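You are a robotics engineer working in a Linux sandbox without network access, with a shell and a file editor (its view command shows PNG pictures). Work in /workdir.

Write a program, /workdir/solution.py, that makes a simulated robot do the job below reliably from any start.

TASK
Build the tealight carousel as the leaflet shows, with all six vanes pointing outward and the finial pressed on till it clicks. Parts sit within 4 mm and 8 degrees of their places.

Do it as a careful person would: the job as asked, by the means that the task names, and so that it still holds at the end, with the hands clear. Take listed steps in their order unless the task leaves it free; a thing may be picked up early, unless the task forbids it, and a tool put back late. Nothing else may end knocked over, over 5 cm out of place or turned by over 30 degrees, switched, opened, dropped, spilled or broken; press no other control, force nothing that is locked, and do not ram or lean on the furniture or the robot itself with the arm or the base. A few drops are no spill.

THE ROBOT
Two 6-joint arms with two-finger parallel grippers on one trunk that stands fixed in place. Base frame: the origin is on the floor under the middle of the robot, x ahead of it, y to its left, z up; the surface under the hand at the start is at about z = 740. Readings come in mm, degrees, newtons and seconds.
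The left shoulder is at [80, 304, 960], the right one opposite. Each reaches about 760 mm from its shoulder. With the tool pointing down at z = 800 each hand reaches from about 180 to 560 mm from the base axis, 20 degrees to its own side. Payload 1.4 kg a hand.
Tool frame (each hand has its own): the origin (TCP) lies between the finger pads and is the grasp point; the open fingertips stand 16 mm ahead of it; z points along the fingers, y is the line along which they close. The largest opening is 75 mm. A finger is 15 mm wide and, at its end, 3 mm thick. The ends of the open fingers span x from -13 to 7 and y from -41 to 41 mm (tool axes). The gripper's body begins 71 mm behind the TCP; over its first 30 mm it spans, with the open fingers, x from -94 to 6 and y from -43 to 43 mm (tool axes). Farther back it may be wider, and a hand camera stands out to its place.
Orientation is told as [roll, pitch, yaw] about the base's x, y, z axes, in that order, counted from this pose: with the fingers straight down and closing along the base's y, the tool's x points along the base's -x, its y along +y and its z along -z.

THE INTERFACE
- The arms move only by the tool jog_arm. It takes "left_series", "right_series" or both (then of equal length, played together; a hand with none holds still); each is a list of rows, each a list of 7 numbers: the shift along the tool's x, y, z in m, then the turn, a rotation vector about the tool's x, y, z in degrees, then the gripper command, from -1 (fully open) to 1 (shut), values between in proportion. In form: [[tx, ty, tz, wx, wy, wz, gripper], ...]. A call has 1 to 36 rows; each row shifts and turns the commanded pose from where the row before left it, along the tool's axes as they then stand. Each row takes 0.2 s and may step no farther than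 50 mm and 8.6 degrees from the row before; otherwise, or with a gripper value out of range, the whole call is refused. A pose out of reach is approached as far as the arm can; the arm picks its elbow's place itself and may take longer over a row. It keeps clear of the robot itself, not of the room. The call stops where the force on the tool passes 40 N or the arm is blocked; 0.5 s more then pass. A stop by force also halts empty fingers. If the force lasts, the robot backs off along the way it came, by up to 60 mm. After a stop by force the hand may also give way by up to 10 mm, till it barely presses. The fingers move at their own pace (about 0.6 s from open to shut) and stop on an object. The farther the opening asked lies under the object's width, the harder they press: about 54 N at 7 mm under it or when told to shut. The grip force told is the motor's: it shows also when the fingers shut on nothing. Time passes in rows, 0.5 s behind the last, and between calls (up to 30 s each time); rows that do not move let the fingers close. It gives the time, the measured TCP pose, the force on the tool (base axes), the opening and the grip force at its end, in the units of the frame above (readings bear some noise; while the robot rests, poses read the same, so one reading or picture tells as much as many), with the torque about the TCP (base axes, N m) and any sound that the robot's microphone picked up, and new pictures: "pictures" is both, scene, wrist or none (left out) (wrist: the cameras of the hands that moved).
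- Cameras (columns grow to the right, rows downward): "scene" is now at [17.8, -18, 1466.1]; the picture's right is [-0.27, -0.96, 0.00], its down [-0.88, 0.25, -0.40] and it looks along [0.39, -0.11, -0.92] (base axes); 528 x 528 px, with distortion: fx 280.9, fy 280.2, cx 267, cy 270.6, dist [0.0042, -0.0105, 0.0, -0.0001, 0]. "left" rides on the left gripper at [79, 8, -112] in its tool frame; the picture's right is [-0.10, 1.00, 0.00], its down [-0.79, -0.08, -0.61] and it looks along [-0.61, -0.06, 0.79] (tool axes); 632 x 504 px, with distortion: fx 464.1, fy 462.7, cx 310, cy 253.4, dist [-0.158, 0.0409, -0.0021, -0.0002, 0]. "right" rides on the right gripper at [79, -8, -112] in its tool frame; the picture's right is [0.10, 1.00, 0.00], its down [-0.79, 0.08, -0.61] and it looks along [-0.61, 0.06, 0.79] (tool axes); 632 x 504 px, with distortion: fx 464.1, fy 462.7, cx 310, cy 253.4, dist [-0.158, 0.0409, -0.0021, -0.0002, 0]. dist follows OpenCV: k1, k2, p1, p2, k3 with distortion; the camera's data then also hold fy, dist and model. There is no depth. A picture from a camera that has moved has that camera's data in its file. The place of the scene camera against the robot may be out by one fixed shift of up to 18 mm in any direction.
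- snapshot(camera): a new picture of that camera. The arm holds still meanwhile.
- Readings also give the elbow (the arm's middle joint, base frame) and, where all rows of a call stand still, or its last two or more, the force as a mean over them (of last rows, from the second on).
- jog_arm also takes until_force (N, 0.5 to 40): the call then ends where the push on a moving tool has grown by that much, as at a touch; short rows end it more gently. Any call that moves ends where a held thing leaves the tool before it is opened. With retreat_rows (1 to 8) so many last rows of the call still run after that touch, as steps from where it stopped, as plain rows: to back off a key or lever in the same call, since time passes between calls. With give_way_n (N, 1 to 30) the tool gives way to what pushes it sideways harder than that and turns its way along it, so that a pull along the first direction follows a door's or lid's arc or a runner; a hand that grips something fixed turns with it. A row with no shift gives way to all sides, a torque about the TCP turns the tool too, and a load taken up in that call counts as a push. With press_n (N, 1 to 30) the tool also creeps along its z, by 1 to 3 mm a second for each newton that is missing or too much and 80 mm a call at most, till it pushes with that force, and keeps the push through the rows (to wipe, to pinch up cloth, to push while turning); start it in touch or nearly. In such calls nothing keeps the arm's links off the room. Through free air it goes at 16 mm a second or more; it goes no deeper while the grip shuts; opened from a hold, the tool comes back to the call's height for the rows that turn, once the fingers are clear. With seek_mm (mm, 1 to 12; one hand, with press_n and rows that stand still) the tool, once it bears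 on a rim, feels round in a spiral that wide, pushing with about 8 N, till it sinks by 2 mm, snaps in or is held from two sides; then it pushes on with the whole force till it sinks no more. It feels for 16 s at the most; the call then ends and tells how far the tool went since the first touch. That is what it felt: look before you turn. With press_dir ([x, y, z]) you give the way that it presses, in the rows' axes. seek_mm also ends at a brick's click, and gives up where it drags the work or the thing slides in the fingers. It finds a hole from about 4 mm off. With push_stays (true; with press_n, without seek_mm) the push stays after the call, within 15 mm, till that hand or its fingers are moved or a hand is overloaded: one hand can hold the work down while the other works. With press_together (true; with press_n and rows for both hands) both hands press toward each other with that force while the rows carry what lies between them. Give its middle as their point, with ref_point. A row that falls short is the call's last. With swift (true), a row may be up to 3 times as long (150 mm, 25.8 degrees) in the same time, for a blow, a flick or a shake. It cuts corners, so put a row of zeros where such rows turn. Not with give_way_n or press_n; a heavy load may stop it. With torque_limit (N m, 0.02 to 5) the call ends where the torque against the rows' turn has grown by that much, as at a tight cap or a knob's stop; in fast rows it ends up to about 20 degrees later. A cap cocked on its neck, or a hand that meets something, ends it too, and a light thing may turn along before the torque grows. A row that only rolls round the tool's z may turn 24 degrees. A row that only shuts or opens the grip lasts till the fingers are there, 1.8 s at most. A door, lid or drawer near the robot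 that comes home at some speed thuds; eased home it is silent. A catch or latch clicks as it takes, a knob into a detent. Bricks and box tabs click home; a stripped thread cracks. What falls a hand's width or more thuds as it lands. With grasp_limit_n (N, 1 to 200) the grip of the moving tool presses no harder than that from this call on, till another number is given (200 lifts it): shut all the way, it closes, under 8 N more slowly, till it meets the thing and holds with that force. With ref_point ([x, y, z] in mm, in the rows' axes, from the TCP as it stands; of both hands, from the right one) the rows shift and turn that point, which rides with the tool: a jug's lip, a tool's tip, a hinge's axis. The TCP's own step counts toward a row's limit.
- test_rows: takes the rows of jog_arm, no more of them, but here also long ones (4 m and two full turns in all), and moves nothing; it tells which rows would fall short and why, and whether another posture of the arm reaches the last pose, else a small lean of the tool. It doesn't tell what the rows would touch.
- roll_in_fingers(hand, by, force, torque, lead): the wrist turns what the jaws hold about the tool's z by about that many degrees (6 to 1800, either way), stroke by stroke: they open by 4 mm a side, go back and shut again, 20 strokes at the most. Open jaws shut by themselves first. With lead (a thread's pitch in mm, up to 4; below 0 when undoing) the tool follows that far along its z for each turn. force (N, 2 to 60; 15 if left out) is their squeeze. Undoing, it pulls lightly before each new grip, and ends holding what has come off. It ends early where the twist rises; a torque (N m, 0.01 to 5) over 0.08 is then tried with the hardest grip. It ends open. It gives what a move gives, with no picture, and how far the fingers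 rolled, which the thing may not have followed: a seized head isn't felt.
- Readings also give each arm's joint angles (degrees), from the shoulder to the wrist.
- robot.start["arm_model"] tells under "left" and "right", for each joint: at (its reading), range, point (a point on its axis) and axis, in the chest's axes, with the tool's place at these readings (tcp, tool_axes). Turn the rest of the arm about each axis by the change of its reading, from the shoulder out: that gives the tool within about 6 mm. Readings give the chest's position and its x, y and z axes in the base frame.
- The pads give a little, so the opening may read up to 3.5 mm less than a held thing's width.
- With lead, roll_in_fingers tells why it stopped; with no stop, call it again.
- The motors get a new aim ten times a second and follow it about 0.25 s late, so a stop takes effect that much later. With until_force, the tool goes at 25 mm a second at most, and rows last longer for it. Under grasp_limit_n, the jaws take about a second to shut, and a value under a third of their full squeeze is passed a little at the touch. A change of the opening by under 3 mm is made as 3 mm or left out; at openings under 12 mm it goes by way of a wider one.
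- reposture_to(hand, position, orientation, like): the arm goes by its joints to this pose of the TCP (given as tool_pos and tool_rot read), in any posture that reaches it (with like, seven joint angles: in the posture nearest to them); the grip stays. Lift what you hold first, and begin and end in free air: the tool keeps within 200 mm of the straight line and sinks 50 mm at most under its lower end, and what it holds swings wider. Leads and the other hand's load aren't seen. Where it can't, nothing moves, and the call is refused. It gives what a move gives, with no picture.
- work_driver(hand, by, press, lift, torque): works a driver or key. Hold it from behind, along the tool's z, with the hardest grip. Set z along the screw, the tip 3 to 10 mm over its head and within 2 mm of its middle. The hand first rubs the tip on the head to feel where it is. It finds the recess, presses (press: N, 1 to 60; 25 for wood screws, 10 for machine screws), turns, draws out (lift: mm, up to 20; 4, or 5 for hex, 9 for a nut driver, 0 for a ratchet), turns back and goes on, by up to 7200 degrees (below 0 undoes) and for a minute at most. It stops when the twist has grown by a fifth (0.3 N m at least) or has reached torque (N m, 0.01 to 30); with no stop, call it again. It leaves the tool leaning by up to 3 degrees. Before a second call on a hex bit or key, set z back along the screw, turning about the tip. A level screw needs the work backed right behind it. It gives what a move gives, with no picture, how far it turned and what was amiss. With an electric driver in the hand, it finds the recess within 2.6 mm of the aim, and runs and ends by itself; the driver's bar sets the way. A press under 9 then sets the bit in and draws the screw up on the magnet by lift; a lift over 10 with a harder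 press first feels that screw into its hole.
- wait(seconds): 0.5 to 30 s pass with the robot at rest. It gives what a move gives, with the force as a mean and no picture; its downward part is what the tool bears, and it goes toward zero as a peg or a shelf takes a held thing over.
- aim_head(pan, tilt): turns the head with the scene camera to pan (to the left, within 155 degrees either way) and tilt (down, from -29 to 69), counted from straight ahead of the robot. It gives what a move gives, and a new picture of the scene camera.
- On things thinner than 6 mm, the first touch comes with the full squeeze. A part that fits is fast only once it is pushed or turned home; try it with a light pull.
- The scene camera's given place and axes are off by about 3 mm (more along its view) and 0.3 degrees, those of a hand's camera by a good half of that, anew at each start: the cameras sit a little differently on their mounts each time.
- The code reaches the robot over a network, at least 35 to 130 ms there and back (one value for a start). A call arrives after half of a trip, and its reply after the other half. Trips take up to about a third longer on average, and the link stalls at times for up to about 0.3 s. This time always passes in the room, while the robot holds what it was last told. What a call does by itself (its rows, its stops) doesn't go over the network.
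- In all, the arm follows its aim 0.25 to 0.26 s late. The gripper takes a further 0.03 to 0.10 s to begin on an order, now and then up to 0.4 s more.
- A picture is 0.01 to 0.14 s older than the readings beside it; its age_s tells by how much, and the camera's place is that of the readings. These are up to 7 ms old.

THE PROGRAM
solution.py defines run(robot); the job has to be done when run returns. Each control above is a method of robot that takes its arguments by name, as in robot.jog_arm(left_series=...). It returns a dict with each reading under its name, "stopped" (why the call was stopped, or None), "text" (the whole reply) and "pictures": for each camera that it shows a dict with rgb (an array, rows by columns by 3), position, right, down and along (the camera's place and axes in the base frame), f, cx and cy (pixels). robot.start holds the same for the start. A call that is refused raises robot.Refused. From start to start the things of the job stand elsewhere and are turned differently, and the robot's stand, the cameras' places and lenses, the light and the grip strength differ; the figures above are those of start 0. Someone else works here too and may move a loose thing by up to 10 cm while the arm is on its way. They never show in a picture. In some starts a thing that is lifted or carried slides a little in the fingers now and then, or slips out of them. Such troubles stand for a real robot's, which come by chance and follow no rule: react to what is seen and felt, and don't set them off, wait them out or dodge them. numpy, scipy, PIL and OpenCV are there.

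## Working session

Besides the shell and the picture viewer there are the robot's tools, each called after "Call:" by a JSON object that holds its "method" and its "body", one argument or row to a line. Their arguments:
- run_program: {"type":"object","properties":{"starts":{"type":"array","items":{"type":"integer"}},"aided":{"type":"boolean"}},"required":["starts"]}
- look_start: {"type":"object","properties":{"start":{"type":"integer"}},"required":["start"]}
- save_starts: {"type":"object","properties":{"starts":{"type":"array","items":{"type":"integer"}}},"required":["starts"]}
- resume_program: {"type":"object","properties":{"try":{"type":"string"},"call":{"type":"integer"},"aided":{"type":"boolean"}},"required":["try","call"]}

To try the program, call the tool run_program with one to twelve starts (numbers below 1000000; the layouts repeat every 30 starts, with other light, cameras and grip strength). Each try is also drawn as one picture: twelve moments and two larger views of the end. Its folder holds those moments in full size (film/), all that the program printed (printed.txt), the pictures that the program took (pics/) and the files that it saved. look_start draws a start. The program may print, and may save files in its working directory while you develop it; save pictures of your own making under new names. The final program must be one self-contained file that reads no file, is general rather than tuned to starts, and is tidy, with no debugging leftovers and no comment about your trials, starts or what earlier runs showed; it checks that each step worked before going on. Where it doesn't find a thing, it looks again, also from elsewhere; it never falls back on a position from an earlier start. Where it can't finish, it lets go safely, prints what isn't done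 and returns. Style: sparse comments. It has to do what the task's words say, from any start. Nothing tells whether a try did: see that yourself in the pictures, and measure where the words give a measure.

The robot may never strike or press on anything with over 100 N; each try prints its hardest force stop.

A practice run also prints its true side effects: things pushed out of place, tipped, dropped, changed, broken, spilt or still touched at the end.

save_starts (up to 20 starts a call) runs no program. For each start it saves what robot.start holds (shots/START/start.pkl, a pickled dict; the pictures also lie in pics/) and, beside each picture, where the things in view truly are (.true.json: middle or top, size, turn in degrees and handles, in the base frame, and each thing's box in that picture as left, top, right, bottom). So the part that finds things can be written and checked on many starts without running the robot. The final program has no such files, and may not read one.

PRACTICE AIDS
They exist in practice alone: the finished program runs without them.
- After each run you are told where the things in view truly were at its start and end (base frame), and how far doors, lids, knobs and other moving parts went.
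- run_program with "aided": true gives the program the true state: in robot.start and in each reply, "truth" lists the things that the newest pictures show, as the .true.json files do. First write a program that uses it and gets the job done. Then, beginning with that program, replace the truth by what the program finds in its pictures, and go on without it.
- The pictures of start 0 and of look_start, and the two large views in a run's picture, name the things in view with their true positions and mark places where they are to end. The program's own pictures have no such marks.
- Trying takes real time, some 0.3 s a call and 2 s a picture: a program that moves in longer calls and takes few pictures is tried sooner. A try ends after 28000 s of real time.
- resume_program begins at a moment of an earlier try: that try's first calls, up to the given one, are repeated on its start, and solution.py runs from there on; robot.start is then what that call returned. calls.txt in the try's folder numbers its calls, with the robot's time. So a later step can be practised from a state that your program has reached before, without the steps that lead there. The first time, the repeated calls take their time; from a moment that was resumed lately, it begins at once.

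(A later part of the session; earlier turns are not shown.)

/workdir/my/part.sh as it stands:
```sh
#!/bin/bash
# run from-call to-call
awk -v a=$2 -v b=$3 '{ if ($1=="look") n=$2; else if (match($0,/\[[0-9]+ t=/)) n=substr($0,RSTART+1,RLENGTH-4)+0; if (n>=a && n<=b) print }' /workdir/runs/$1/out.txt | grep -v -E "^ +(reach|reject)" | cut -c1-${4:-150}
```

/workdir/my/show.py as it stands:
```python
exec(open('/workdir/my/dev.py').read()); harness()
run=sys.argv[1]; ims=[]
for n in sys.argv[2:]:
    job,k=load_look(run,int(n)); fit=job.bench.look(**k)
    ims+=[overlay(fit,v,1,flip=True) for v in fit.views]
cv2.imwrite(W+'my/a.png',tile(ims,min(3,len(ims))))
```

View /workdir/my/a.png

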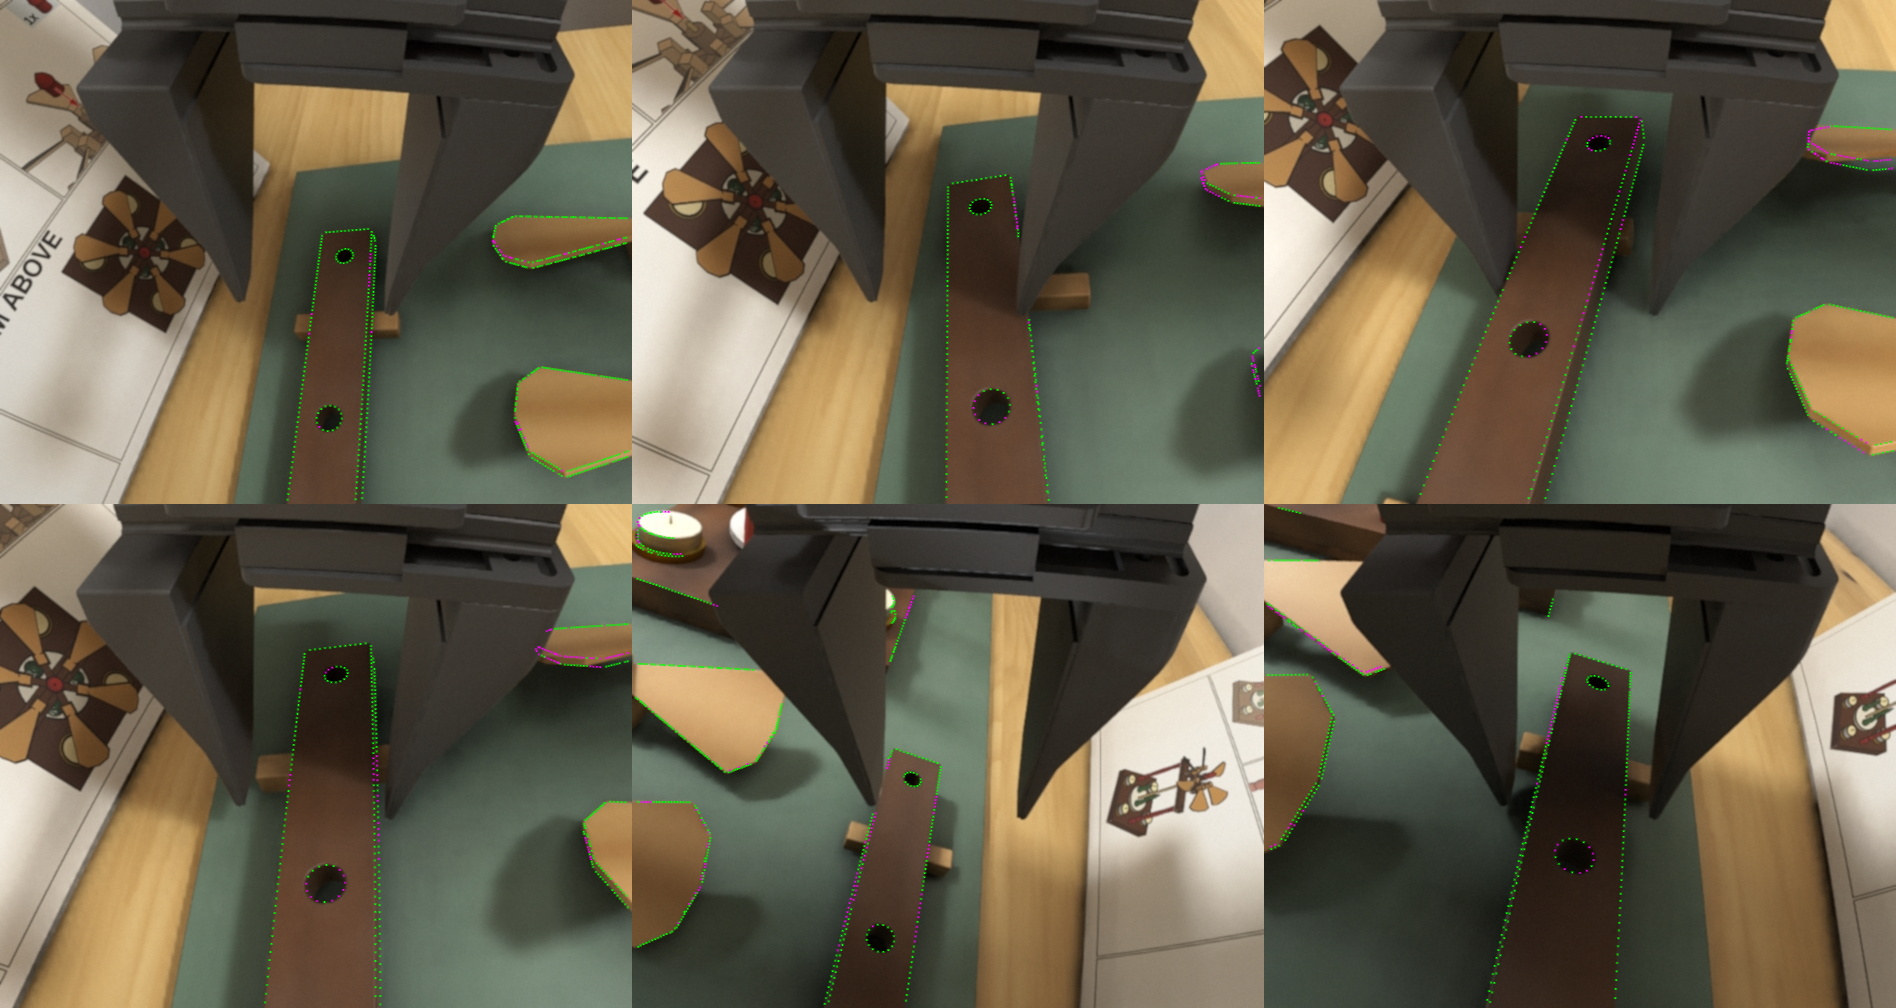

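```bash
cd /workdir && awk '/STEP hub/{f=1} f' runs/018_start13/out.txt | grep -v -E "^ +reach" | sed -e 's/(np.float64.*))//' | cut -c1-150 | awk '/GRASP/{skip=1} /hover/{skip=0} {if(!skip || /GRASP|TROUBLE/) print}' | head -130
```

```text
STEP hub 350 real 712 cpu 126
 GRASP hub right 30.0 29.5 [350 t=808]
    hover off [-6.34  0.98 67.15] tilt [0.56 1.25] yaw 90.0 2 
  look 372 r 185/220 d=0.7mm,0.2° l 504/582 d=0.2mm,0.0° held 0.89/1138 [-0.  -0.   0.  -0.1 -0.  -0.1] 0.4s
    tap [-0.79  0.33 -5.03] [4.4 1.5 0.8] 
  look 375 r 195/236 d=0.3mm,0.0° l 471/568 d=0.1mm,0.0° held 0.90/1163 [ 0. -0. -0. -0.  0. -0.] 0.4s
    seen 45 off [-0.65  0.21 40.05] tilt [0.01 0.06] yaw 90.0 [0. 0. 0.] 
    sink [-0.85  0.05 29.44] [ 2.1  0.2 -0.4] 
    sink [-0.57  0.4  20.65] [ 0.7  0.1 -0.1] 
    sink [-0.14  0.51  9.95] [1.9 0.5 0.3] 
    sink [0.52 0.29 1.75] [5.2 0.8 2.4] 
    sink [-0.95  0.24 -0.55] [5.5 0.9 2.1] 
  look 382 r 398/448 d=0.1mm,0.3° l 424/485 d=0.1mm,0.1° held 0.88/1196 [-0.  -0.  -0.  -0.1  0.  -0. ] tealight3:0.52/48 0.5s
    sunk off [-0.04  0.23 -0.82] tilt [0.02 0.26] yaw 90.0 
  look 386 r 1016/1151 d=1.1mm,0.3° l 794/917 d=0.1mm,0.1° 0.5s
 END off [-0.3   0.22 -0.65] tilt [-0.26 -0.04] yaw 90.1  [386 t=899]
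STEP vanes 386 real 790 cpu 135
 GRASP vane right 30.0 -0.66 [386 t=899]
 TROUBLE the fingers missed the vane [396 t=923]
 GRASP vane right 30.0 -1.49 [398 t=929]
    hover off [ -3.41 -11.42  41.19] tilt [4.26 2.11] yaw 2.1 2 
  look 418 r 645/762 d=1.9mm,0.2° l 751/829 d=0.2mm,0.1° held 0.80/252 [ 0.  -0.  -0.1  0.1  0.1 -0.1] 0.8s
    tap [ 2.73 -0.89  0.19] [2.9 0.8 2.1] 
  look 421 r 715/843 d=0.5mm,0.3° l 741/832 d=0.3mm,0.1° held 0.83/230 [-0.   0.   0.  -0.1 -0.1 -0.1] turntable8:0.54/54 0.6s
    seen 14 off [ 1.57 -0.94 15.41] tilt [-3.07  0.67] yaw -0.1 [0. 0. 0.] 
    tap [ 3.7  -1.28  1.19] [8.  0.5 4.2] 
  look 424 r 694/824 d=0.6mm,0.2° l 731/845 d=0.4mm,0.1° held 0.81/233 [ 0.1  0.  -0.1 -0.1 -0.   0. ] turntable8:0.54/56 0.6s
    seen 14 off [ 3.34 -0.91 15.33] tilt [-1.6   0.84] yaw -0.0 [0. 0. 0.] 
    tap [-0.41  0.03  1.27] [ 0.5  0.7 -0.3] 
  look 427 r 734/851 d=0.5mm,0.2° l 743/846 d=0.3mm,0.1° held 0.82/228 [-0.  -0.   0.  -0.1 -0.  -0.1] 0.6s
    seen 14 off [-2.24  0.18 15.58] tilt [-0.83  0.45] yaw 0.2 [0. 0. 0.] 
  look 432 r 618/743 d=0.3mm,0.2° l 750/829 d=0.2mm,0.0° held 0.80/247 [ 0.1 -0.  -0.  -0.  -0.  -0. ] turntable8:0.58/57 0.6s
    tap [ 1.04  0.29 -3.57] [5.2 0.5 2.9] 
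  look 435 r 710/846 d=0.8mm,0.0° l 715/812 d=0.1mm,0.0° held 0.78/213 [-0.  -0.  -0.1 -0.   0.1 -0. ] turntable8:0.50/62 0.6s
    seen 14 off [ 0.64 -0.07 10.44] tilt [-0.76  0.16] yaw 0.1 [0. 0. 0.] 
    sink [ 0.33 -0.23  6.43] [2.  0.3 0.4] 
    sink [ 1.51 -0.67  3.63] [ 1.4 -0.4  0.9] 
    sink [-0.13  0.14 -1.2 ] [-4.1 -1.2 -3.9] 
  look 440 r 809/945 d=0.6mm,0.2° l 709/801 d=0.2mm,0.0° held 0.92/172 [ 0.1 -0.  -0.1 -0.1 -0.   0. ] 0.5s
    sunk off [ 0.07  0.35 -0.51] tilt [-0.8  -0.12] yaw 0.4 
  look 444 r 772/949 d=2.0mm,0.1° l 895/1011 d=0.2mm,0.0° turntable8:0.54/57 0.6s
 END off [ 0.81  0.03 -0.27] tilt [2.64 0.87] yaw 0.0  [444 t=1036]
 HUB -59.75 
  look 452 l 800/920 d=0.1mm,0.1° r 475/600 d=5.9mm,1.7° 1.7s
 HUB 4.07 
 GRASP vane right 30.0 -0.67 [452 t=1060]
 TROUBLE the fingers missed the vane [462 t=1086]
 GRASP vane right 30.0 -0.58 [464 t=1091]
    hover off [-1.26 -4.37 44.57] tilt [-0.64  1.  ] yaw 2.3 2 
  look 485 r 820/988 d=2.2mm,0.3° l 758/868 d=0.3mm,0.0° held 0.79/270 [ 0.5 -0.1 -0.8 -0.1 -4.2  0.5] 2.1s
    tap [-0.85 -0.45 -2.82] [ 1.4 -0.7  0.5] 
  look 488 r 881/1066 d=0.3mm,0.2° l 742/854 d=0.1mm,0.1° held 0.80/235 [ 0.1 -0.  -0.2  0.1  0.3  0.4] 0.9s
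    seen 14 off [-0.68 -0.33 11.03] tilt [-0.37  0.23] yaw 0.5 [0. 0. 0.] 
    sink [-0.55 -0.16  3.4 ] [0.6 0.  0.3] 
    sink [-0.99 -0.03 -0.  ] [-2.7 -0.9 -2.1] 
  look 492 r 939/1141 d=0.6mm,0.0° l 723/833 d=0.1mm,0.1° held 0.80/185 [ 0.  -0.   0.1  0.  -0.1  0.1] 0.8s
    sunk off [-0.63  0.13  0.61] tilt [ 0.01 -0.15] yaw 0.2 
  look 496 r 1053/1217 d=2.2mm,0.3° l 936/1078 d=0.2mm,0.0° turntable8:0.54/59 0.8s
 END off [ 0.29 -0.2  -0.01] tilt [2.72 0.65] yaw -0.0  [496 t=1170]
 HUB -55.71 
  look 504 l 898/1021 d=0.2mm,0.1° r 743/936 d=5.5mm,1.6° turntable8:0.59/63 2.8s
 HUB 2.8 
 GRASP vane right 30.0 -1.27 [504 t=1192]
 TROUBLE the hub is not where it was [521 t=1252]
    hover off [ 5.51 22.14 34.37] tilt [0.97 5.18] yaw 26.3 2 
  look 530 r 782/998 d=2.5mm,2.2° l 983/1210 d=4.2mm,1.7° held 0.75/231 [-0.9  0.1  1.4 -0.  -0.1  0.1] turntable8:0.60/87 4.5s
    tap [2.19 1.27 0.6 ] [4.3 0.2 2.3] 
  look 533 r 788/993 d=0.8mm,0.3° l 978/1187 d=0.3mm,0.2° held 0.79/214 [-0.5  0.1  0.7 -0.1 -0.   0.2] 0.8s
    seen 14 off [-0.67 -0.29 15.59] tilt [-2.67 -0.06] yaw -0.4 [0. 0. 0.] 
    tap [ 1.37 -0.88 -5.65] [4.4 0.5 2.1] 
  look 536 r 925/1116 d=10.2mm,1.9° l 1051/1222 d=11.5mm,1.9° held 0.80/217 [-0.  -0.1  0.1  0.1 -0.  -0. ] vane7:0.43/98 4.2s
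    seen 14 off [ -2.16 -13.38   9.6 ] tilt [-0.39 -3.92] yaw 0.2 [0. 0. 0.] 
    sink [-1.11 -1.51  4.32] [-4.  -1.4 -1.6] 
    sink [ 0.86 -0.62  5.02] [2.5 0.  2.1] 
  look 540 r 975/1182 d=1.5mm,0.3° l 1064/1208 d=0.7mm,0.1° held 0.84/154 [ 1.  -0.1 -1.4  0.1 -2.4  0.3] 4.3s
    sunk off [ -0.79 -13.16   5.  ] tilt [ 0.68 -0.92] yaw -17.0 
 TROUBLE the vane doesn't go home [540 t=1306]
  look 546 r 594/706 d=2.5mm,0.4° l 828/962 d=0.3mm,0.5° held 0.83/200 [ 0.1  0.  -0.2 -0.   0.1  0.2] 1.1s
    hover off [-1.61  1.06 44.84] tilt [-0.12 -0.15] yaw -0.3 2 
  look 551 r 807/1018 d=1.7mm,0.2° l 807/940 d=0.2mm,0.0° held 0.82/229 [ 0.1  0.  -0.1  0.1  0.1  0.2] 0.8s
    tap [-0.32  0.11 -4.34] [3.5 0.  1. ] 
  look 554 r 885/1124 d=0.6mm,0.1° l 788/908 d=0.1mm,0.1° held 0.83/181 [ 0.1  0.  -0.2 -0.   0.   0.1] 0.9s
    seen 14 off [-0.1   0.23  9.09] tilt [0.12 0.11] yaw 0.5 [0. 0. 0.] 
    sink [ 1.11 -0.24  1.68] [ 1.4  0.6 -0.6] 
    sink [ 1.52 -0.08 -0.82] [7.8 1.4 3.5] 
  look 558 r 958/1208 d=0.5mm,0.1° l 769/886 d=0.1mm,0.1° held 0.82/152 [-0.  -0.  -0.  -0.1  0.1  0.1] 0.9s
    sunk off [ 0.62  0.51 -0.36] tilt [-0.78 -0.11] yaw -0.1 
  look 562 r 963/1186 d=1.5mm,0.3° l 958/1093 d=0.2mm,0.1° 0.8s
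 END off [ 0.25 -0.11 -0.35] tilt [2.41 0.51] yaw 0.1  [562 t=1361]
 HUB -46.29 
  look 570 l 792/998 d=11.9mm,1.4° r 589/917 d=8.8mm,2.7° vane10:0.44/286 3.8s
 HUB -13.8 
  look 577 l 628/980 d=8.7mm,1.0° r 1010/1408 d=3.8mm,3.0° vane10:0.47/250 vane12:0.59/135 beam13:0.35/182 4.5s
 HUB 19.34 
  look 584 l 792/1014 d=7.9mm,1.4° r 817/1071 d=4.8mm,2.9° 4.0s
 GRASP vane right 35.0 -5.11 [584 t=1426]
    hover off [-18.51   6.67  47.56] tilt [-2.66  3.23] yaw 1.0 2 
  look 604 r 742/992 d=1.3mm,2.1° l 821/942 d=0.3mm,0.4° held 0.81/257 [ 0.7  0.  -0.9  0.1 -0.1 -0.2] turntable8:0.59/66 0.9s
    tap [-0.66 -0.38 -4.91] [3.  0.  0.4] 
  look 607 r 839/1096 d=0.8mm,0.2° l 750/863 d=0.6mm,0.3° held 0.85/217 [ 0.6  0.  -0.5 -0.  -0.1 -0.1] 0.9s
    seen 14 off [0.77 0.03 8.82] tilt [-0.2   0.24] yaw 1.6 [0. 0. 0.] 
    sink [ 0.35 -0.47  2.  ] [7.6 0.4 1.5] 
    sink [ 0.22 -0.06  0.5 ] [ 0.7 -0.3 -0.4] 
  look 611 r 941/1166 d=1.4mm,0.3° l 739/846 d=0.7mm,0.2° held 0.78/193 [-0.   0.  -0.   0.  -0.  -0.1] 1.0s
    sunk off [0.62 0.31 0.53] tilt [ 0.25 -0.11] yaw 2.5 
  look 615 r 947/1211 d=3.3mm,0.3° l 929/1086 d=0.6mm,0.3° 0.8s
 END off [ 0.38 -0.05  0.08] tilt [2.72 0.31] yaw 0.0  [615 t=1501]
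 HUB -54.53 
  look 623 l 244/1049 d=0.0mm,0.0° r 264/1167 d=0.0mm,0.0° hub1:0.21/874 vane6:0.09/282 turntable8:0.24/49 vane10:0.37/298 vane11:0.17/291 beam13:0.24
 HUB 0.06 
 GRASP vane right 35.0 -1.99 [623 t=1523]
 TROUBLE the hub is not where it was [638 t=1572]
 TROUBLE the hub is not where it was [643 t=1591]
 TROUBLE the hub is not where it was [647 t=1608]
 TROUBLE the hub is not where it was [651 t=1625]
 TROUBLE the hub is not where it was [656 t=1645]
 TROUBLE the hub is not where it was [659 t=1651]
```

```bash
cd /workdir && python3 my/show.py 018_start13 504 521 530; cp my/a.png my/b.png;  python3 my/show.py 018_start13 536 570 623; my/part.sh 018_start13 504 530 220; grep -A3 -E "^51[0-9]|^52[0-9]" runs/018_start13/calls.txt | head -22 | tr '\n' ';'
```

```text
  look 504 l 898/1021 d=0.2mm,0.1° r 743/936 d=5.5mm,1.6° turntable8:0.59/63 2.8s
 HUB 2.8 
 GRASP vane right 30.0 -1.27 [504 t=1192]
  look 507 r 749/1011 d=11.4mm,2.6° turntable8:0.38/123 1.5s
  look 509 r 565/784 d=1.3mm,0.2° turntable8:0.40/107 vane16:0.58/53 0.8s
  look 511 r 466/658 d=1.7mm,0.5° turntable8:0.49/72 0.7s
  look 513 r 465/664 d=0.3mm,0.1° turntable8:0.53/74 0.5s
    opening 12.2 
  look 516 r 533/705 d=0.5mm,0.2° held 0.59/76 [-0.4 -0.1  0.2 -0.2  2.8 -0.2] turntable8:0.41/105 vane10:0.59/76 0.7s
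  look 521 r 146/502 d=0.0mm,0.0° l 453/855 d=0.0mm,0.0° held 0.77/225 [-0.2 -0.1  0.1  0.4 -2.9 -0.2] hub1:0.33/670 vane6:0.15/199 turntable8:0.53/64 vane11:0.43/103 3.7s
 TROUBLE the hub is not where it was [521 t=1252]
  look 525 r 180/668 d=9.6mm,1.7° l 915/1257 d=10.5mm,3.0° held 0.86/191 [ 0.6 -0.2 -0.9 -0.9 -0.1 -0.2] vane6:0.26/194 vane7:0.42/99 turntable8:0.59/92 vane11:0.44/121 vane12:0.52/75 vane16:0.58/81 4.7s
    hover off [ 5.51 22.14 34.37] tilt [0.97 5.18] yaw 26.3 2 
  look 530 r 782/998 d=2.5mm,2.2° l 983/1210 d=4.2mm,1.7° held 0.75/231 [-0.9  0.1  1.4 -0.  -0.1  0.1] turntable8:0.60/87 4.5s
    tap [2.19 1.27 0.6 ] [4.3 0.2 2.3] 
510 1211.8 s jog_arm;511 1211.8 s snapshot;512 1217.5 s jog_arm;513 1217.5 s snapshot;514 1222.5 s jog_arm;515 1226.5 s jog_arm;516 1226.6 s snapshot;517 1233.8 s jog_arm;518 1244.8 s jog_arm;519 1251.5 s jog_arm;520 1251.6 s snapshot;521 1251.7 s snapshot;522 1257.7 s jog_arm;523 1259.8 s jog_arm;524 1259.8 s snapshot;525 1259.9 s snapshot;526 1271.2 s jog_arm;527 1275.9 s jog_arm;528 1280.7 s jog_arm;529 1280.8 s snapshot;530 1280.8 s snapshot;531 1289.9 s jog_arm;
```

View /workdir/my/b.png

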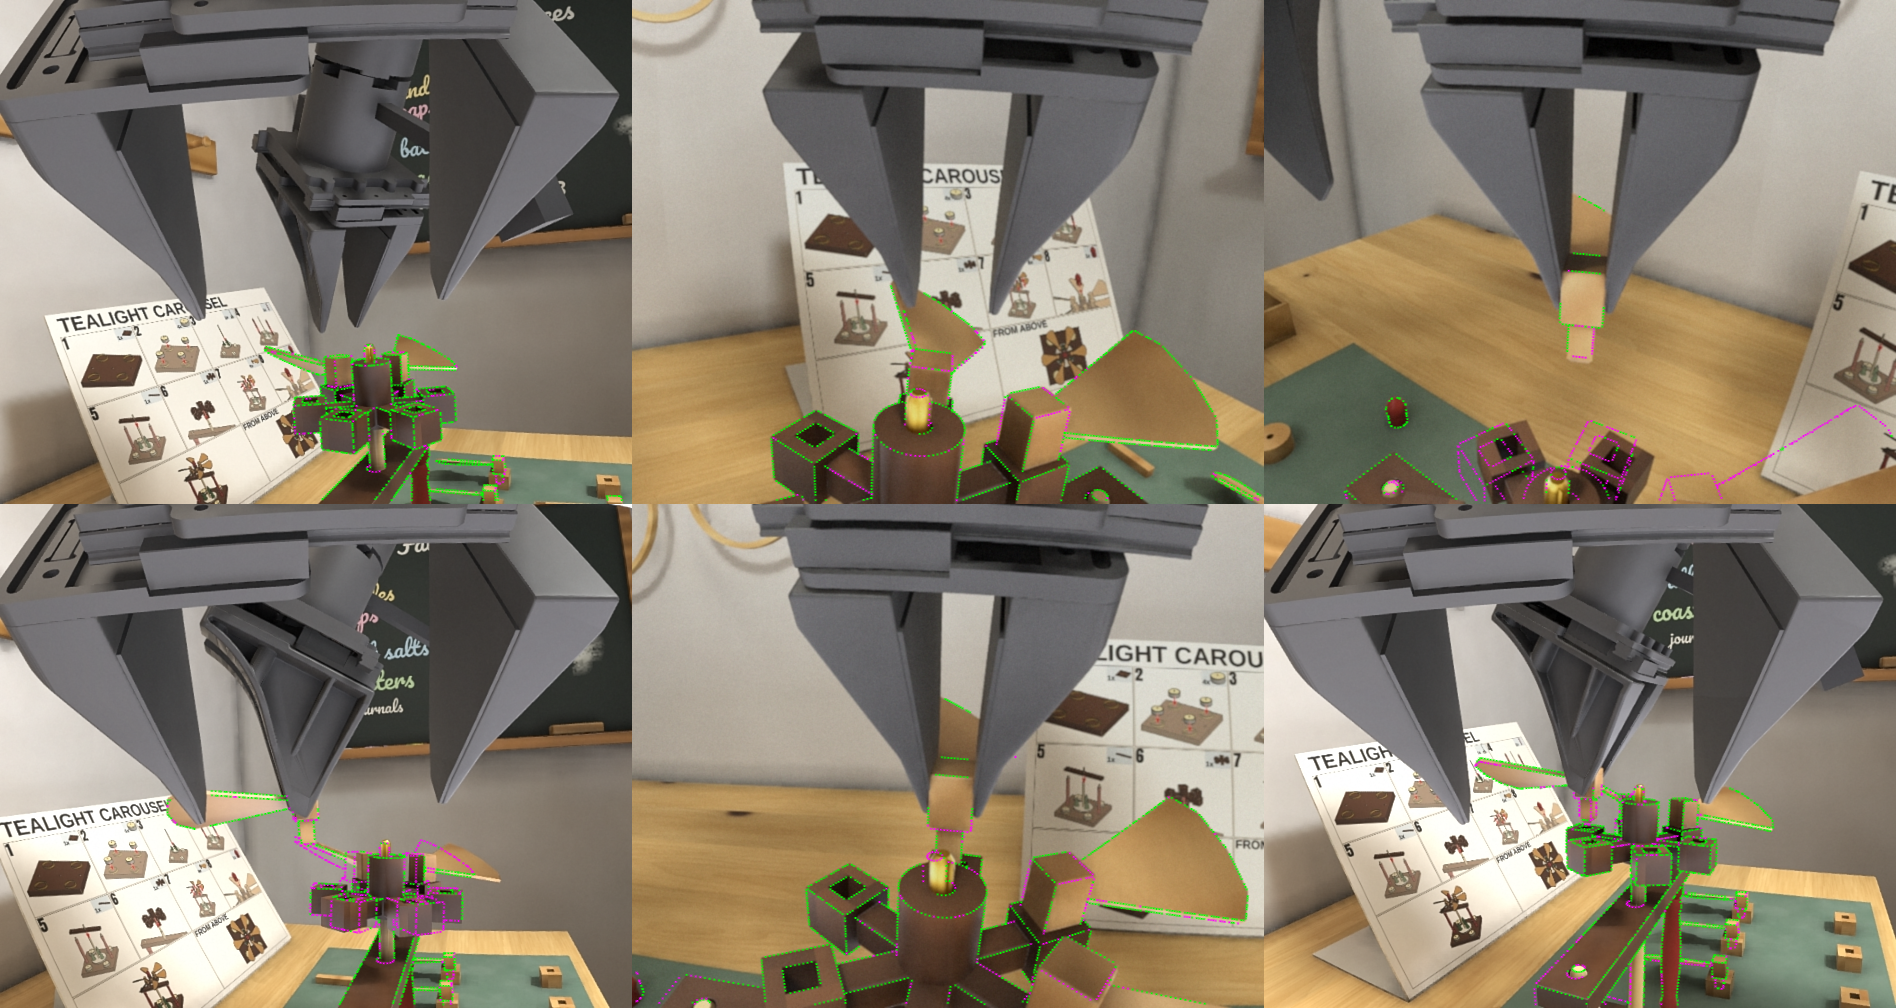

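View /workdir/my/a.png

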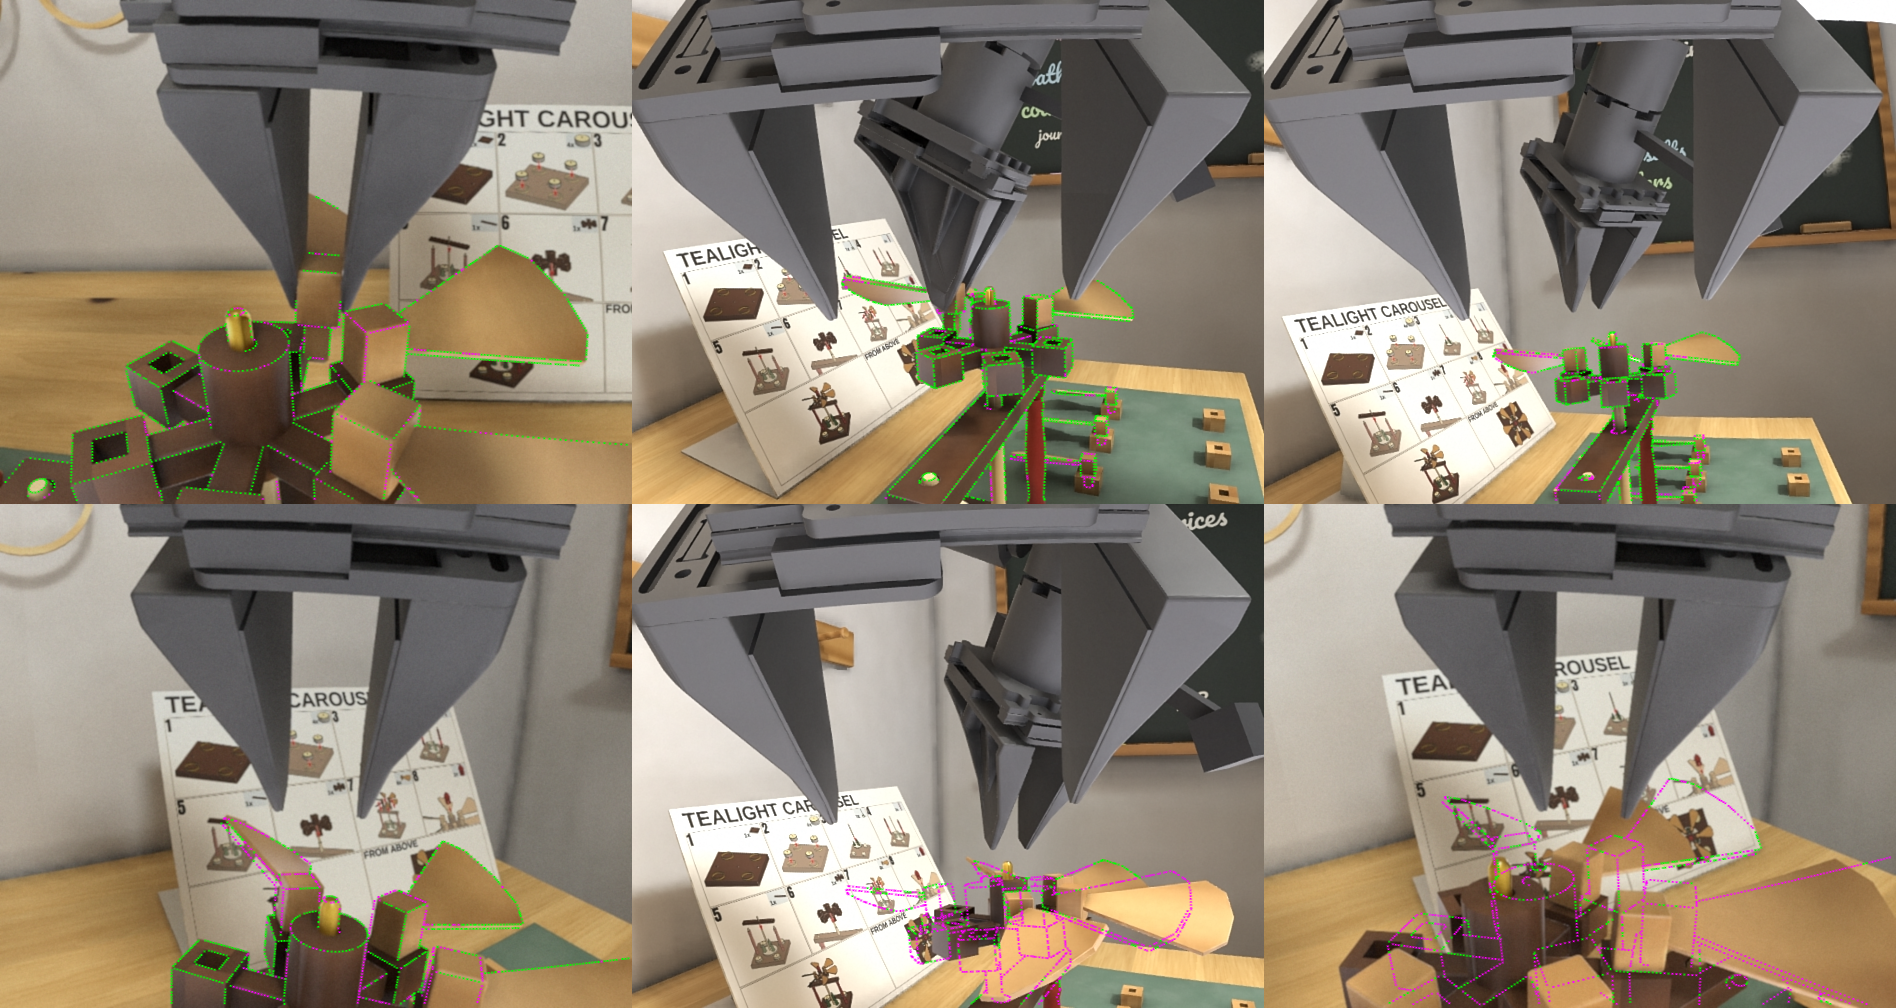

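```bash
cd /workdir && my/part.sh 018_start49 305 347 150 | sed -e 's/(np.float64.*))//' | head -40; echo; my/part.sh 018_start50 590 760 150 | sed -e 's/(np.float64.*))//' | grep -v -E "^ +(sink|found|reject)" | head -80
```

```text
  look 308 l 210/270 d=2.9mm,0.7° r 141/184 d=2.8mm,3.4° held 0.89/1097 [ 0.   0.  -0.1 -0.  -0.1 -0.1] 1.8s
    hover off [-2.32 -1.88 71.88] tilt [ 0.04 -0.14] yaw 89.6 2 
  look 312 l 323/392 d=0.6mm,0.2° r 159/185 d=0.2mm,0.0° held 0.90/1198 [ 0.  0. -0. -0. -0. -0.] 0.4s
    tap [ 0.18 -0.23 -4.97] [ 3.8 -2.6  2. ] 
  look 315 l 339/422 d=0.6mm,0.0° r 151/172 d=0.2mm,0.0° held 0.90/1240 [ 0.  0. -0. -0.  0. -0.] 0.5s
    seen 45 off [ 0.41  0.93 40.1 ] tilt [0.04 0.25] yaw 89.8 [0. 0. 0.] 
    sink [ 0.79  0.46 32.03] [ 1.2 -1.3  0.8] 
    sink [ 0.76 -0.08 24.03] [ 0.8 -1.  -0.2] 
    sink [ 0.2  -0.33 12.5 ] [ 1.1 -1.8 -1.1] 
    sink [ 0.92 -0.06  4.76] [ 1.1 -2.1  1.1] 
    sink [ 2.41 -0.82 -0.42] [ 3.3 -1.8  0.8] 
  look 322 l 457/535 d=2.0mm,0.2° r 56/64 d=0.3mm,0.1° held 0.90/1270 [-0.  -0.   0.  -0.  -0.1 -0. ] 1.4s
    sunk off [ 3.47  1.1  -0.04] tilt [-0.04 -0.23] yaw 89.8 
 TROUBLE the hub doesn't go home [322 t=739]
  look 329 l 149/164 d=1.9mm,0.3° r 231/270 d=1.7mm,0.6° held 0.89/1055 [ 0.  -0.  -0.  -0.1 -0.  -0.1] 1.4s
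    hover off [-3.61 -3.24 80.26] tilt [-2.31 -0.91] yaw 88.3 2 
  look 333 l 281/352 d=1.0mm,0.2° r 206/271 d=0.3mm,0.1° held 0.89/1195 [-0.  0. -0. -0. -0. -0.] 0.4s
    tap [ 0.08 -0.34 -4.89] [ 3.5 -2.7  1.8] 
  look 336 l 322/392 d=0.2mm,0.1° r 204/254 d=0.1mm,0.0° held 0.91/1229 [-0. -0.  0. -0. -0. -0.] 0.4s
    seen 45 off [ 0.19 -0.27 40.31] tilt [0.22 0.17] yaw 90.0 [0. 0. 0.] 
    sink [ 0.39 -0.46 32.04] [-1.1  0.6 -1.5] 
    sink [ 0.58 -0.63 23.33] [ 0.1  0.4 -2. ] 
    sink [ 0.85 -0.48 16.24] [ 2.3 -2.   1.2] 
    sink [ 0.16 -0.94  7.52] [ 4.  -3.8  1.2] 
    sink [ 1.48 -0.24 -0.26] [ 2.3 -3.   0.5] 
  look 343 l 450/520 d=0.4mm,0.2° r 120/136 d=0.3mm,0.1° held 0.90/1274 [-0.  -0.   0.  -0.  -0.1 -0.1] 0.5s
    sunk off [ 1.06  0.27 -0.2 ] tilt [-0.18 -0.08] yaw 89.9 
  look 347 l 1047/1187 d=1.4mm,0.2° r 642/699 d=0.2mm,0.0° 0.5s
 END off [ 0.35  0.17 -0.82] tilt [-0.07  0.07] yaw 89.9  [347 t=796]
STEP vanes 347 real 673 cpu 115
 GRASP vane right 35.0 0.6 [347 t=796]

  look 592 r 295/349 d=4.5mm,4.1° 0.3s
  look 594 r 271/331 d=1.8mm,0.2° 0.2s
  look 596 r 247/305 d=0.1mm,0.2° 0.2s
    opening 12.2 
  look 599 r 111/119 d=0.8mm,0.1° held 0.77/66 [-0.1 -0.   0.1  0.2  0.2 -0.1] 0.3s
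  look 604 r 322/1441 d=0.0mm,0.0° l 319/1113 d=0.0mm,0.0° held 0.75/223 [ 0.1 -0.  -0.2  0.   0.2  0.1] hub1:0.22/719 beam2:0.16/162 vane8:0.23/345 v
 TROUBLE the hub is not where it was [604 t=1565]
  look 608 r 251/1393 d=0.0mm,0.0° l 590/967 d=24.2mm,2.6° held 0.46/218 [ 0. -0. -0.  0.  0.  0.] hub1:0.25/673 vane8:0.27/327 vane9:0.55/64 vane10:0
 TROUBLE the hub is not where it was [608 t=1583]
  look 612 r 431/1366 d=22.7mm,6.1° l 676/987 d=4.8mm,2.5° held 0.71/236 [-0.1 -0.  -0.  -0.1 -0.1  0. ] hub1:0.34/630 vane8:0.43/298 vane12:0.26/447 
 TROUBLE the hub is not where it was [612 t=1593]
  look 616 r 346/1141 d=0.0mm,0.0° l 861/1039 d=5.7mm,1.4° held 0.46/188 [ 0. -0. -0.  0.  0.  0.] hub1:0.48/593 vane8:0.36/326 vane10:0.46/188 vane12
    hover off [ 2.15  1.29 42.29] tilt [-0.77  0.4 ] yaw 0.2 2 
  look 620 r 868/1341 d=3.5mm,1.1° l 726/951 d=6.4mm,2.4° held 0.72/238 [ 0.7 -0.4 -0.9 -0.9  0.1  0. ] vane8:0.36/281 vane12:0.33/398 turntable14:0.5
    tap [ 2.1  -0.47  0.11] [0.9 0.  1.2] 
  look 623 r 1074/1470 d=5.5mm,1.8° l 773/998 d=0.2mm,0.1° held 0.76/194 [ 0.   0.   0.  -0.  -0.3 -0.3] vane8:0.52/316 1.3s
    seen 14 off [-5.37 -0.58 16.01] tilt [-4.61 -0.48] yaw -0.6 [0. 0. 0.] 
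    tap [ 1.68 -0.22 -5.03] [-1.6 -0.1 -2. ] 
  look 626 r 1135/1431 d=0.7mm,0.6° l 842/980 d=2.8mm,0.7° held 0.80/183 [-0.   0.   0.  -0.1  0.1 -0. ] finial16:0.57/35 4.7s
    seen 14 off [ 1.58 -0.07  8.82] tilt [0.13 0.37] yaw 0.8 [0. 0. 0.] 
  look 629 r 1192/1521 d=0.4mm,0.1° l 774/981 d=0.0mm,0.0° held 0.84/154 [ 0.1  0.  -0.1 -0.1 -0.1 -0.1] vane11:0.51/389 finial16:0.56/36 1.2s
    sunk off [0.95 0.42 0.01] tilt [0.32 0.05] yaw 0.3 
  look 633 r 1238/1472 d=3.2mm,0.1° l 1039/1196 d=0.2mm,0.1° 1.0s
 END off [ 0.61 -0.35 -0.27] tilt [2.35 0.44] yaw 0.1  [633 t=1649]
 HUB 21.43 
  look 640 l 439/1240 d=0.0mm,0.0° r 787/923 d=13.9mm,3.2° beam2:0.41/66 vane9:0.46/96 vane11:0.46/256 vane12:0.60/443 vane13:0.22/158 5.3s
 HUB 22.98 
  look 647 l 671/1299 d=0.0mm,0.0° r 877/1156 d=6.9mm,2.5° beam2:0.00/74 vane11:0.50/346 turntable14:0.57/63 4.9s
 HUB 0.93 
STEP finial 647 real 1287 cpu 278
 GRASP finial right 35.0 20.0 [647 t=1692]
  look 651 r 3/67 d=0.0mm,0.0° finial16:0.04/67 0.2s
 TROUBLE the finial is not where it was [651 t=1710]
  look 654 r 45/70 d=12.7mm,0.8° 0.2s
 GRASP finial right 40.0 30.26 [654 t=1716]
  look 657 r 69/70 d=10.2mm,2.9° 0.1s
  look 659 r 84/84 d=2.0mm,0.4° 0.1s
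  look 663 r 82/89 d=1.1mm,0.2° 0.1s
    opening 19.1 
  look 666 r 0/0 d=0.0mm,0.0° held 0.94/54 [-0.2  0.1  0.   0.   1.2 -0.1] 0.1s
  look 670 r 459/1242 d=22.2mm,4.6° l 1108/1310 d=4.9mm,1.1° held 0.76/75 [-0.1 -0.   0.1  0.  -0.  -0. ] beam2:0.42/65 vane8:0.51/374 vane11:0.48/386
    hover off [19.1   7.34 40.51] tilt [4.62 1.4 ] yaw -109.3 2 
  look 674 r 704/1502 d=2.4mm,1.7° l 1055/1297 d=1.1mm,0.4° held 0.68/75 [-0.1  0.   0.1  0.   0.  -0. ] hub1:0.52/692 beam2:0.39/69 vane9:0.60/276 va
 TROUBLE the turntable is not where it was [674 t=1773]
  look 680 r 924/1124 d=16.6mm,3.9° l 1078/1250 d=17.5mm,3.2° held 0.70/74 [ 0.  -0.  -0.1  0.   0.  -0. ] beam2:0.57/28 5.7s
    hover off [-11.41   6.56  39.74] tilt [-1.91  2.18] yaw -124.6 2 
  look 685 r 1266/1472 d=1.8mm,0.6° l 1084/1240 d=0.6mm,0.3° held 0.70/76 [-0.  -0.   0.1  0.   0.  -0. ] 3.5s
    tap [ 0.69 -8.06  2.67] [3.6 1.4 2.8] 
  look 688 r 1237/1452 d=0.7mm,0.2° l 1097/1225 d=0.4mm,0.1° held 0.73/77 [-0.  0.  0.  0.  0. -0.] beam2:0.39/36 3.3s
    seen 9 off [-0.64 -4.57 11.5 ] tilt [-0.33  2.89] yaw -129.9 [0. 0. 0.] 
    tap [ 0.08 -8.69  2.25] [0.9 0.5 1.8] 
  look 691 r 1238/1442 d=0.3mm,0.2° l 1053/1252 d=0.5mm,0.1° held 0.71/76 [-0. -0. -0.  0.  0.  0.] beam2:0.30/33 2.7s
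    seen 9 off [-0.17 -6.61 11.49] tilt [-0.29  2.93] yaw -130.7 [0. 0. 0.] 
    tap [ 0.17 -6.77  2.49] [2.6 0.9 3.5] 
  look 694 r 1216/1419 d=0.2mm,0.2° l 1055/1241 d=0.4mm,0.1° held 0.71/75 [-0.  -0.   0.1  0.   0.  -0. ] beam2:0.33/27 2.8s
    seen 9 off [ 0.69 -6.92 11.37] tilt [-0.29  1.95] yaw -130.0 [0. 0. 0.] 
  look 698 r 1100/1407 d=0.6mm,0.2° l 982/1201 d=0.4mm,0.1° held 0.78/74 [-0.  0.  0.  0.  0. -0.] vane12:0.58/368 1.1s
    tap [  1.34 -12.52   2.58] [1.2 0.9 3.8] 
  look 701 r 1063/1516 d=4.0mm,1.1° l 993/1159 d=5.2mm,1.2° held 0.75/76 [-0. -0. -0.  0.  0.  0.] 5.5s
    seen 9 off [-0.52 -4.88 10.88] tilt [-1.06  4.61] yaw -129.6 [0. 0. 0.] 
    tap [  1.44 -12.26   1.86] [2.8 1.3 2.1] 
  look 704 r 1182/1373 d=1.0mm,0.3° l 1039/1198 d=0.3mm,0.1° held 0.78/78 [-0.1 -0.   0.1  0.  -0.  -0. ] 3.5s
    seen 9 off [  0.71 -10.27  11.2 ] tilt [-0.52  2.79] yaw -131.1 [0. 0. 0.] 
    tap [ 0.49  0.89 -5.53] [1.2 0.1 0.7] 
  look 707 r 1155/1489 d=0.4mm,0.1° l 1000/1142 d=0.2mm,0.1° held 0.80/66 [-0.1 -0.   0.1  0.  -0.  -0. ] beam2:0.24/58 vane11:0.56/386 3.5s
    seen 9 off [-1.81 -9.25  3.7 ] tilt [-0.45 -2.66] yaw -131.1 [0. 0. 0.] 
  look 711 r 1253/1468 d=1.0mm,0.1° l 915/1139 d=0.5mm,0.1° held 0.75/61 [-0.   0.   0.1  0.  -0.  -0. ] beam2:0.23/60 vane10:0.50/235 3.1s
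    sunk off [-0.15 -5.37  1.12] tilt [0.43 0.55] yaw -130.0 
 TROUBLE the finial doesn't go home [711 t=1892]
  look 717 r 948/1151 d=1.4mm,1.0° l 1123/1271 d=3.7mm,0.4° held 0.72/79 [ 0.   0.  -0.1  0.  -0.  -0. ] turntable14:0.60/52 4.5s
    hover off [ 4.02  2.39 35.85] tilt [0.07 0.87] yaw -119.8 2 
  look 721 r 1209/1445 d=0.4mm,0.2° l 1034/1263 d=0.1mm,0.1° held 0.67/82 [-0.  0. -0.  0.  0.  0.] vane10:0.49/221 turntable14:0.58/53 3.2s
    tap [ 0.51 -7.63  2.76] [3.6 1.8 3.2] 
  look 724 r 1251/1425 d=0.5mm,0.2° l 944/1233 d=0.3mm,0.1° held 0.73/77 [-0.1 -0.   0.1  0.  -0.  -0. ] vane10:0.34/227 2.7s
    seen 9 off [-0.17 -4.41 11.37] tilt [-0.55  2.85] yaw -120.6 [0. 0. 0.] 
    tap [ 0.18 -4.51  1.91] [3.5 1.1 2.8] 
  look 727 r 1208/1452 d=0.3mm,0.0° l 1053/1236 d=0.2mm,0.1° held 0.73/77 [ 0.  0.  0. -0.  0.  0.] 3.1s
    seen 9 off [ 1.2  -5.3  11.22] tilt [0.09 1.36] yaw -120.0 [0. 0. 0.] 
    tap [-0.37 -3.56  2.19] [ 0.5 -0.3  0.5] 
  look 730 r 1050/1441 d=0.1mm,0.2° l 990/1205 d=0.2mm,0.1° held 0.75/81 [-0.1 -0.   0.   0.   0.  -0. ] vane8:0.35/350 vane9:0.51/252 0.5s
```

```bash
cd /workdir && my/part.sh 018_start50 540 592 150 | sed -e 's/(np.float64.*))//' | grep -v -E "^ +(sink|found|reject)" | head -40; python3 my/show.py 018_start50 604 640 688
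```

```text
  look 541 r 656/834 d=13.8mm,1.7° l 882/1068 d=10.4mm,1.0° held 0.75/197 [-0.4 -0.   0.3 -0.1 -0.  -0. ] vane9:0.55/331 vane10:0.55/53 turntable14:0.
    hover off [13.39  7.65 33.55] tilt [2.48 2.45] yaw 0.2 2 
  look 545 r 996/1200 d=1.6mm,1.0° l 887/1036 d=2.2mm,0.8° held 0.72/215 [-0.1 -0.   0.2 -0.1 -0.1 -0. ] 4.1s
    tap [1.28 0.41 0.54] [1.6 0.  0.5] 
  look 548 r 1013/1214 d=0.2mm,0.1° l 755/1045 d=0.3mm,0.0° held 0.71/226 [-0.  -0.  -0.1 -0.1 -0.  -0.1] vane12:0.52/407 turntable14:0.58/65 2.5s
    seen 14 off [-1.13  0.19 15.65] tilt [-2.08  0.15] yaw 0.1 [0. 0. 0.] 
    tap [ 4.11 -0.72 -0.19] [-0.2  0.3  0.1] 
  look 551 r 955/1150 d=0.5mm,0.1° l 849/1033 d=0.3mm,0.1° held 0.72/233 [-0.1 -0.   0.1 -0.1 -0.   0. ] turntable14:0.36/58 2.4s
    seen 14 off [ 3.28 -0.44 15.35] tilt [-2.55  0.73] yaw 0.6 [0. 0. 0.] 
    tap [ 2.71 -0.77  1.15] [-1.3 -0.5 -0.5] 
  look 554 r 931/1123 d=0.6mm,0.1° l 906/1044 d=0.2mm,0.1° held 0.82/227 [ 0.1 -0.   0.1 -0.1 -0.   0.1] turntable14:0.38/60 0.9s
    seen 14 off [ 3.   -0.52 15.57] tilt [-0.63  0.45] yaw 0.2 [0. 0. 0.] 
  look 558 r 898/1059 d=0.4mm,0.1° l 902/1034 d=0.2mm,0.1° held 0.84/225 [-0.  -0.1 -0.  -0.1 -0.  -0. ] turntable14:0.46/61 0.8s
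    tap [ 9.81 -2.67 -0.28] [1.3 1.2 0.3] 
  look 561 r 986/1157 d=4.0mm,1.0° l 910/1032 d=5.0mm,1.1° held 0.83/229 [-0.  -0.   0.  -0.1  0.1  0.1] turntable14:0.52/60 3.8s
    seen 14 off [ 4.59 -2.01 15.38] tilt [-6.03  0.67] yaw -0.0 [0. 0. 0.] 
    tap [ 1.04  1.31 -1.05] [0.8 0.3 0.9] 
  look 564 r 1061/1302 d=13.7mm,3.0° l 860/992 d=9.6mm,2.9° held 0.76/223 [ 0.  -0.   0.1 -0.  -0.2 -0.1] vane10:0.46/46 turntable14:0.56/63 finial16:
    seen 14 off [-10.07 -11.86  15.58] tilt [-2.42 -3.25] yaw -0.4 [0. 0. 0.] 
    tap [3.07 2.84 1.06] [-0.8 -1.7 -0.3] 
  look 567 r 936/1139 d=1.6mm,0.3° l 742/1010 d=0.4mm,0.1° held 0.84/237 [-0.1  0.  -0.3 -0.1 -0.  -0.2] vane10:0.45/38 vane11:0.54/221 finial16:0.00/
    seen 14 off [ 3.3   0.01 15.48] tilt [-2.27 -0.  ] yaw -1.2 [0. 0. 0.] 
  look 571 r 877/1056 d=1.3mm,0.4° l 795/1025 d=0.4mm,0.1° held 0.85/240 [ 0.1 -0.  -0.  -0.2 -0.   0. ] vane10:0.32/28 vane11:0.59/220 finial16:0.00/
    tap [-0.96  0.52 -3.79] [-1.9 -0.9 -2.3] 
  look 574 r 993/1246 d=1.4mm,0.2° l 728/966 d=0.1mm,0.1° held 0.85/210 [ 0.  -0.   0.  -0.1 -0.1 -0.1] finial16:0.00/29 1.0s
    seen 14 off [-0.63 -0.13  9.81] tilt [0.56 0.19] yaw 0.6 [0. 0. 0.] 
  look 578 r 1017/1290 d=0.6mm,0.1° l 775/949 d=0.1mm,0.1° held 0.89/158 [ 0.   0.  -0.2 -0.1  0.1 -0. ] vane10:0.48/27 1.0s
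    sunk off [-0.62 -0.12 -0.28] tilt [-1.72  0.11] yaw 0.4 
  look 582 r 1089/1326 d=2.5mm,0.4° l 994/1199 d=0.3mm,0.1° vane10:0.53/30 post15:0.46/26 finial16:0.10/29 0.9s
 END off [ 0.34 -0.05 -0.23] tilt [2.39 0.77] yaw 0.0  [582 t=1502]
 HUB -51.51 
  look 589 l 772/1155 d=2.9mm,2.9° r 954/1190 d=3.9mm,4.1° vane8:0.42/239 vane12:0.58/296 vane13:0.47/245 4.7s
 HUB 2.79 
 GRASP vane right 20.0 -0.14 [589 t=1521]
  look 592 r 295/349 d=4.5mm,4.1° 0.3s
```

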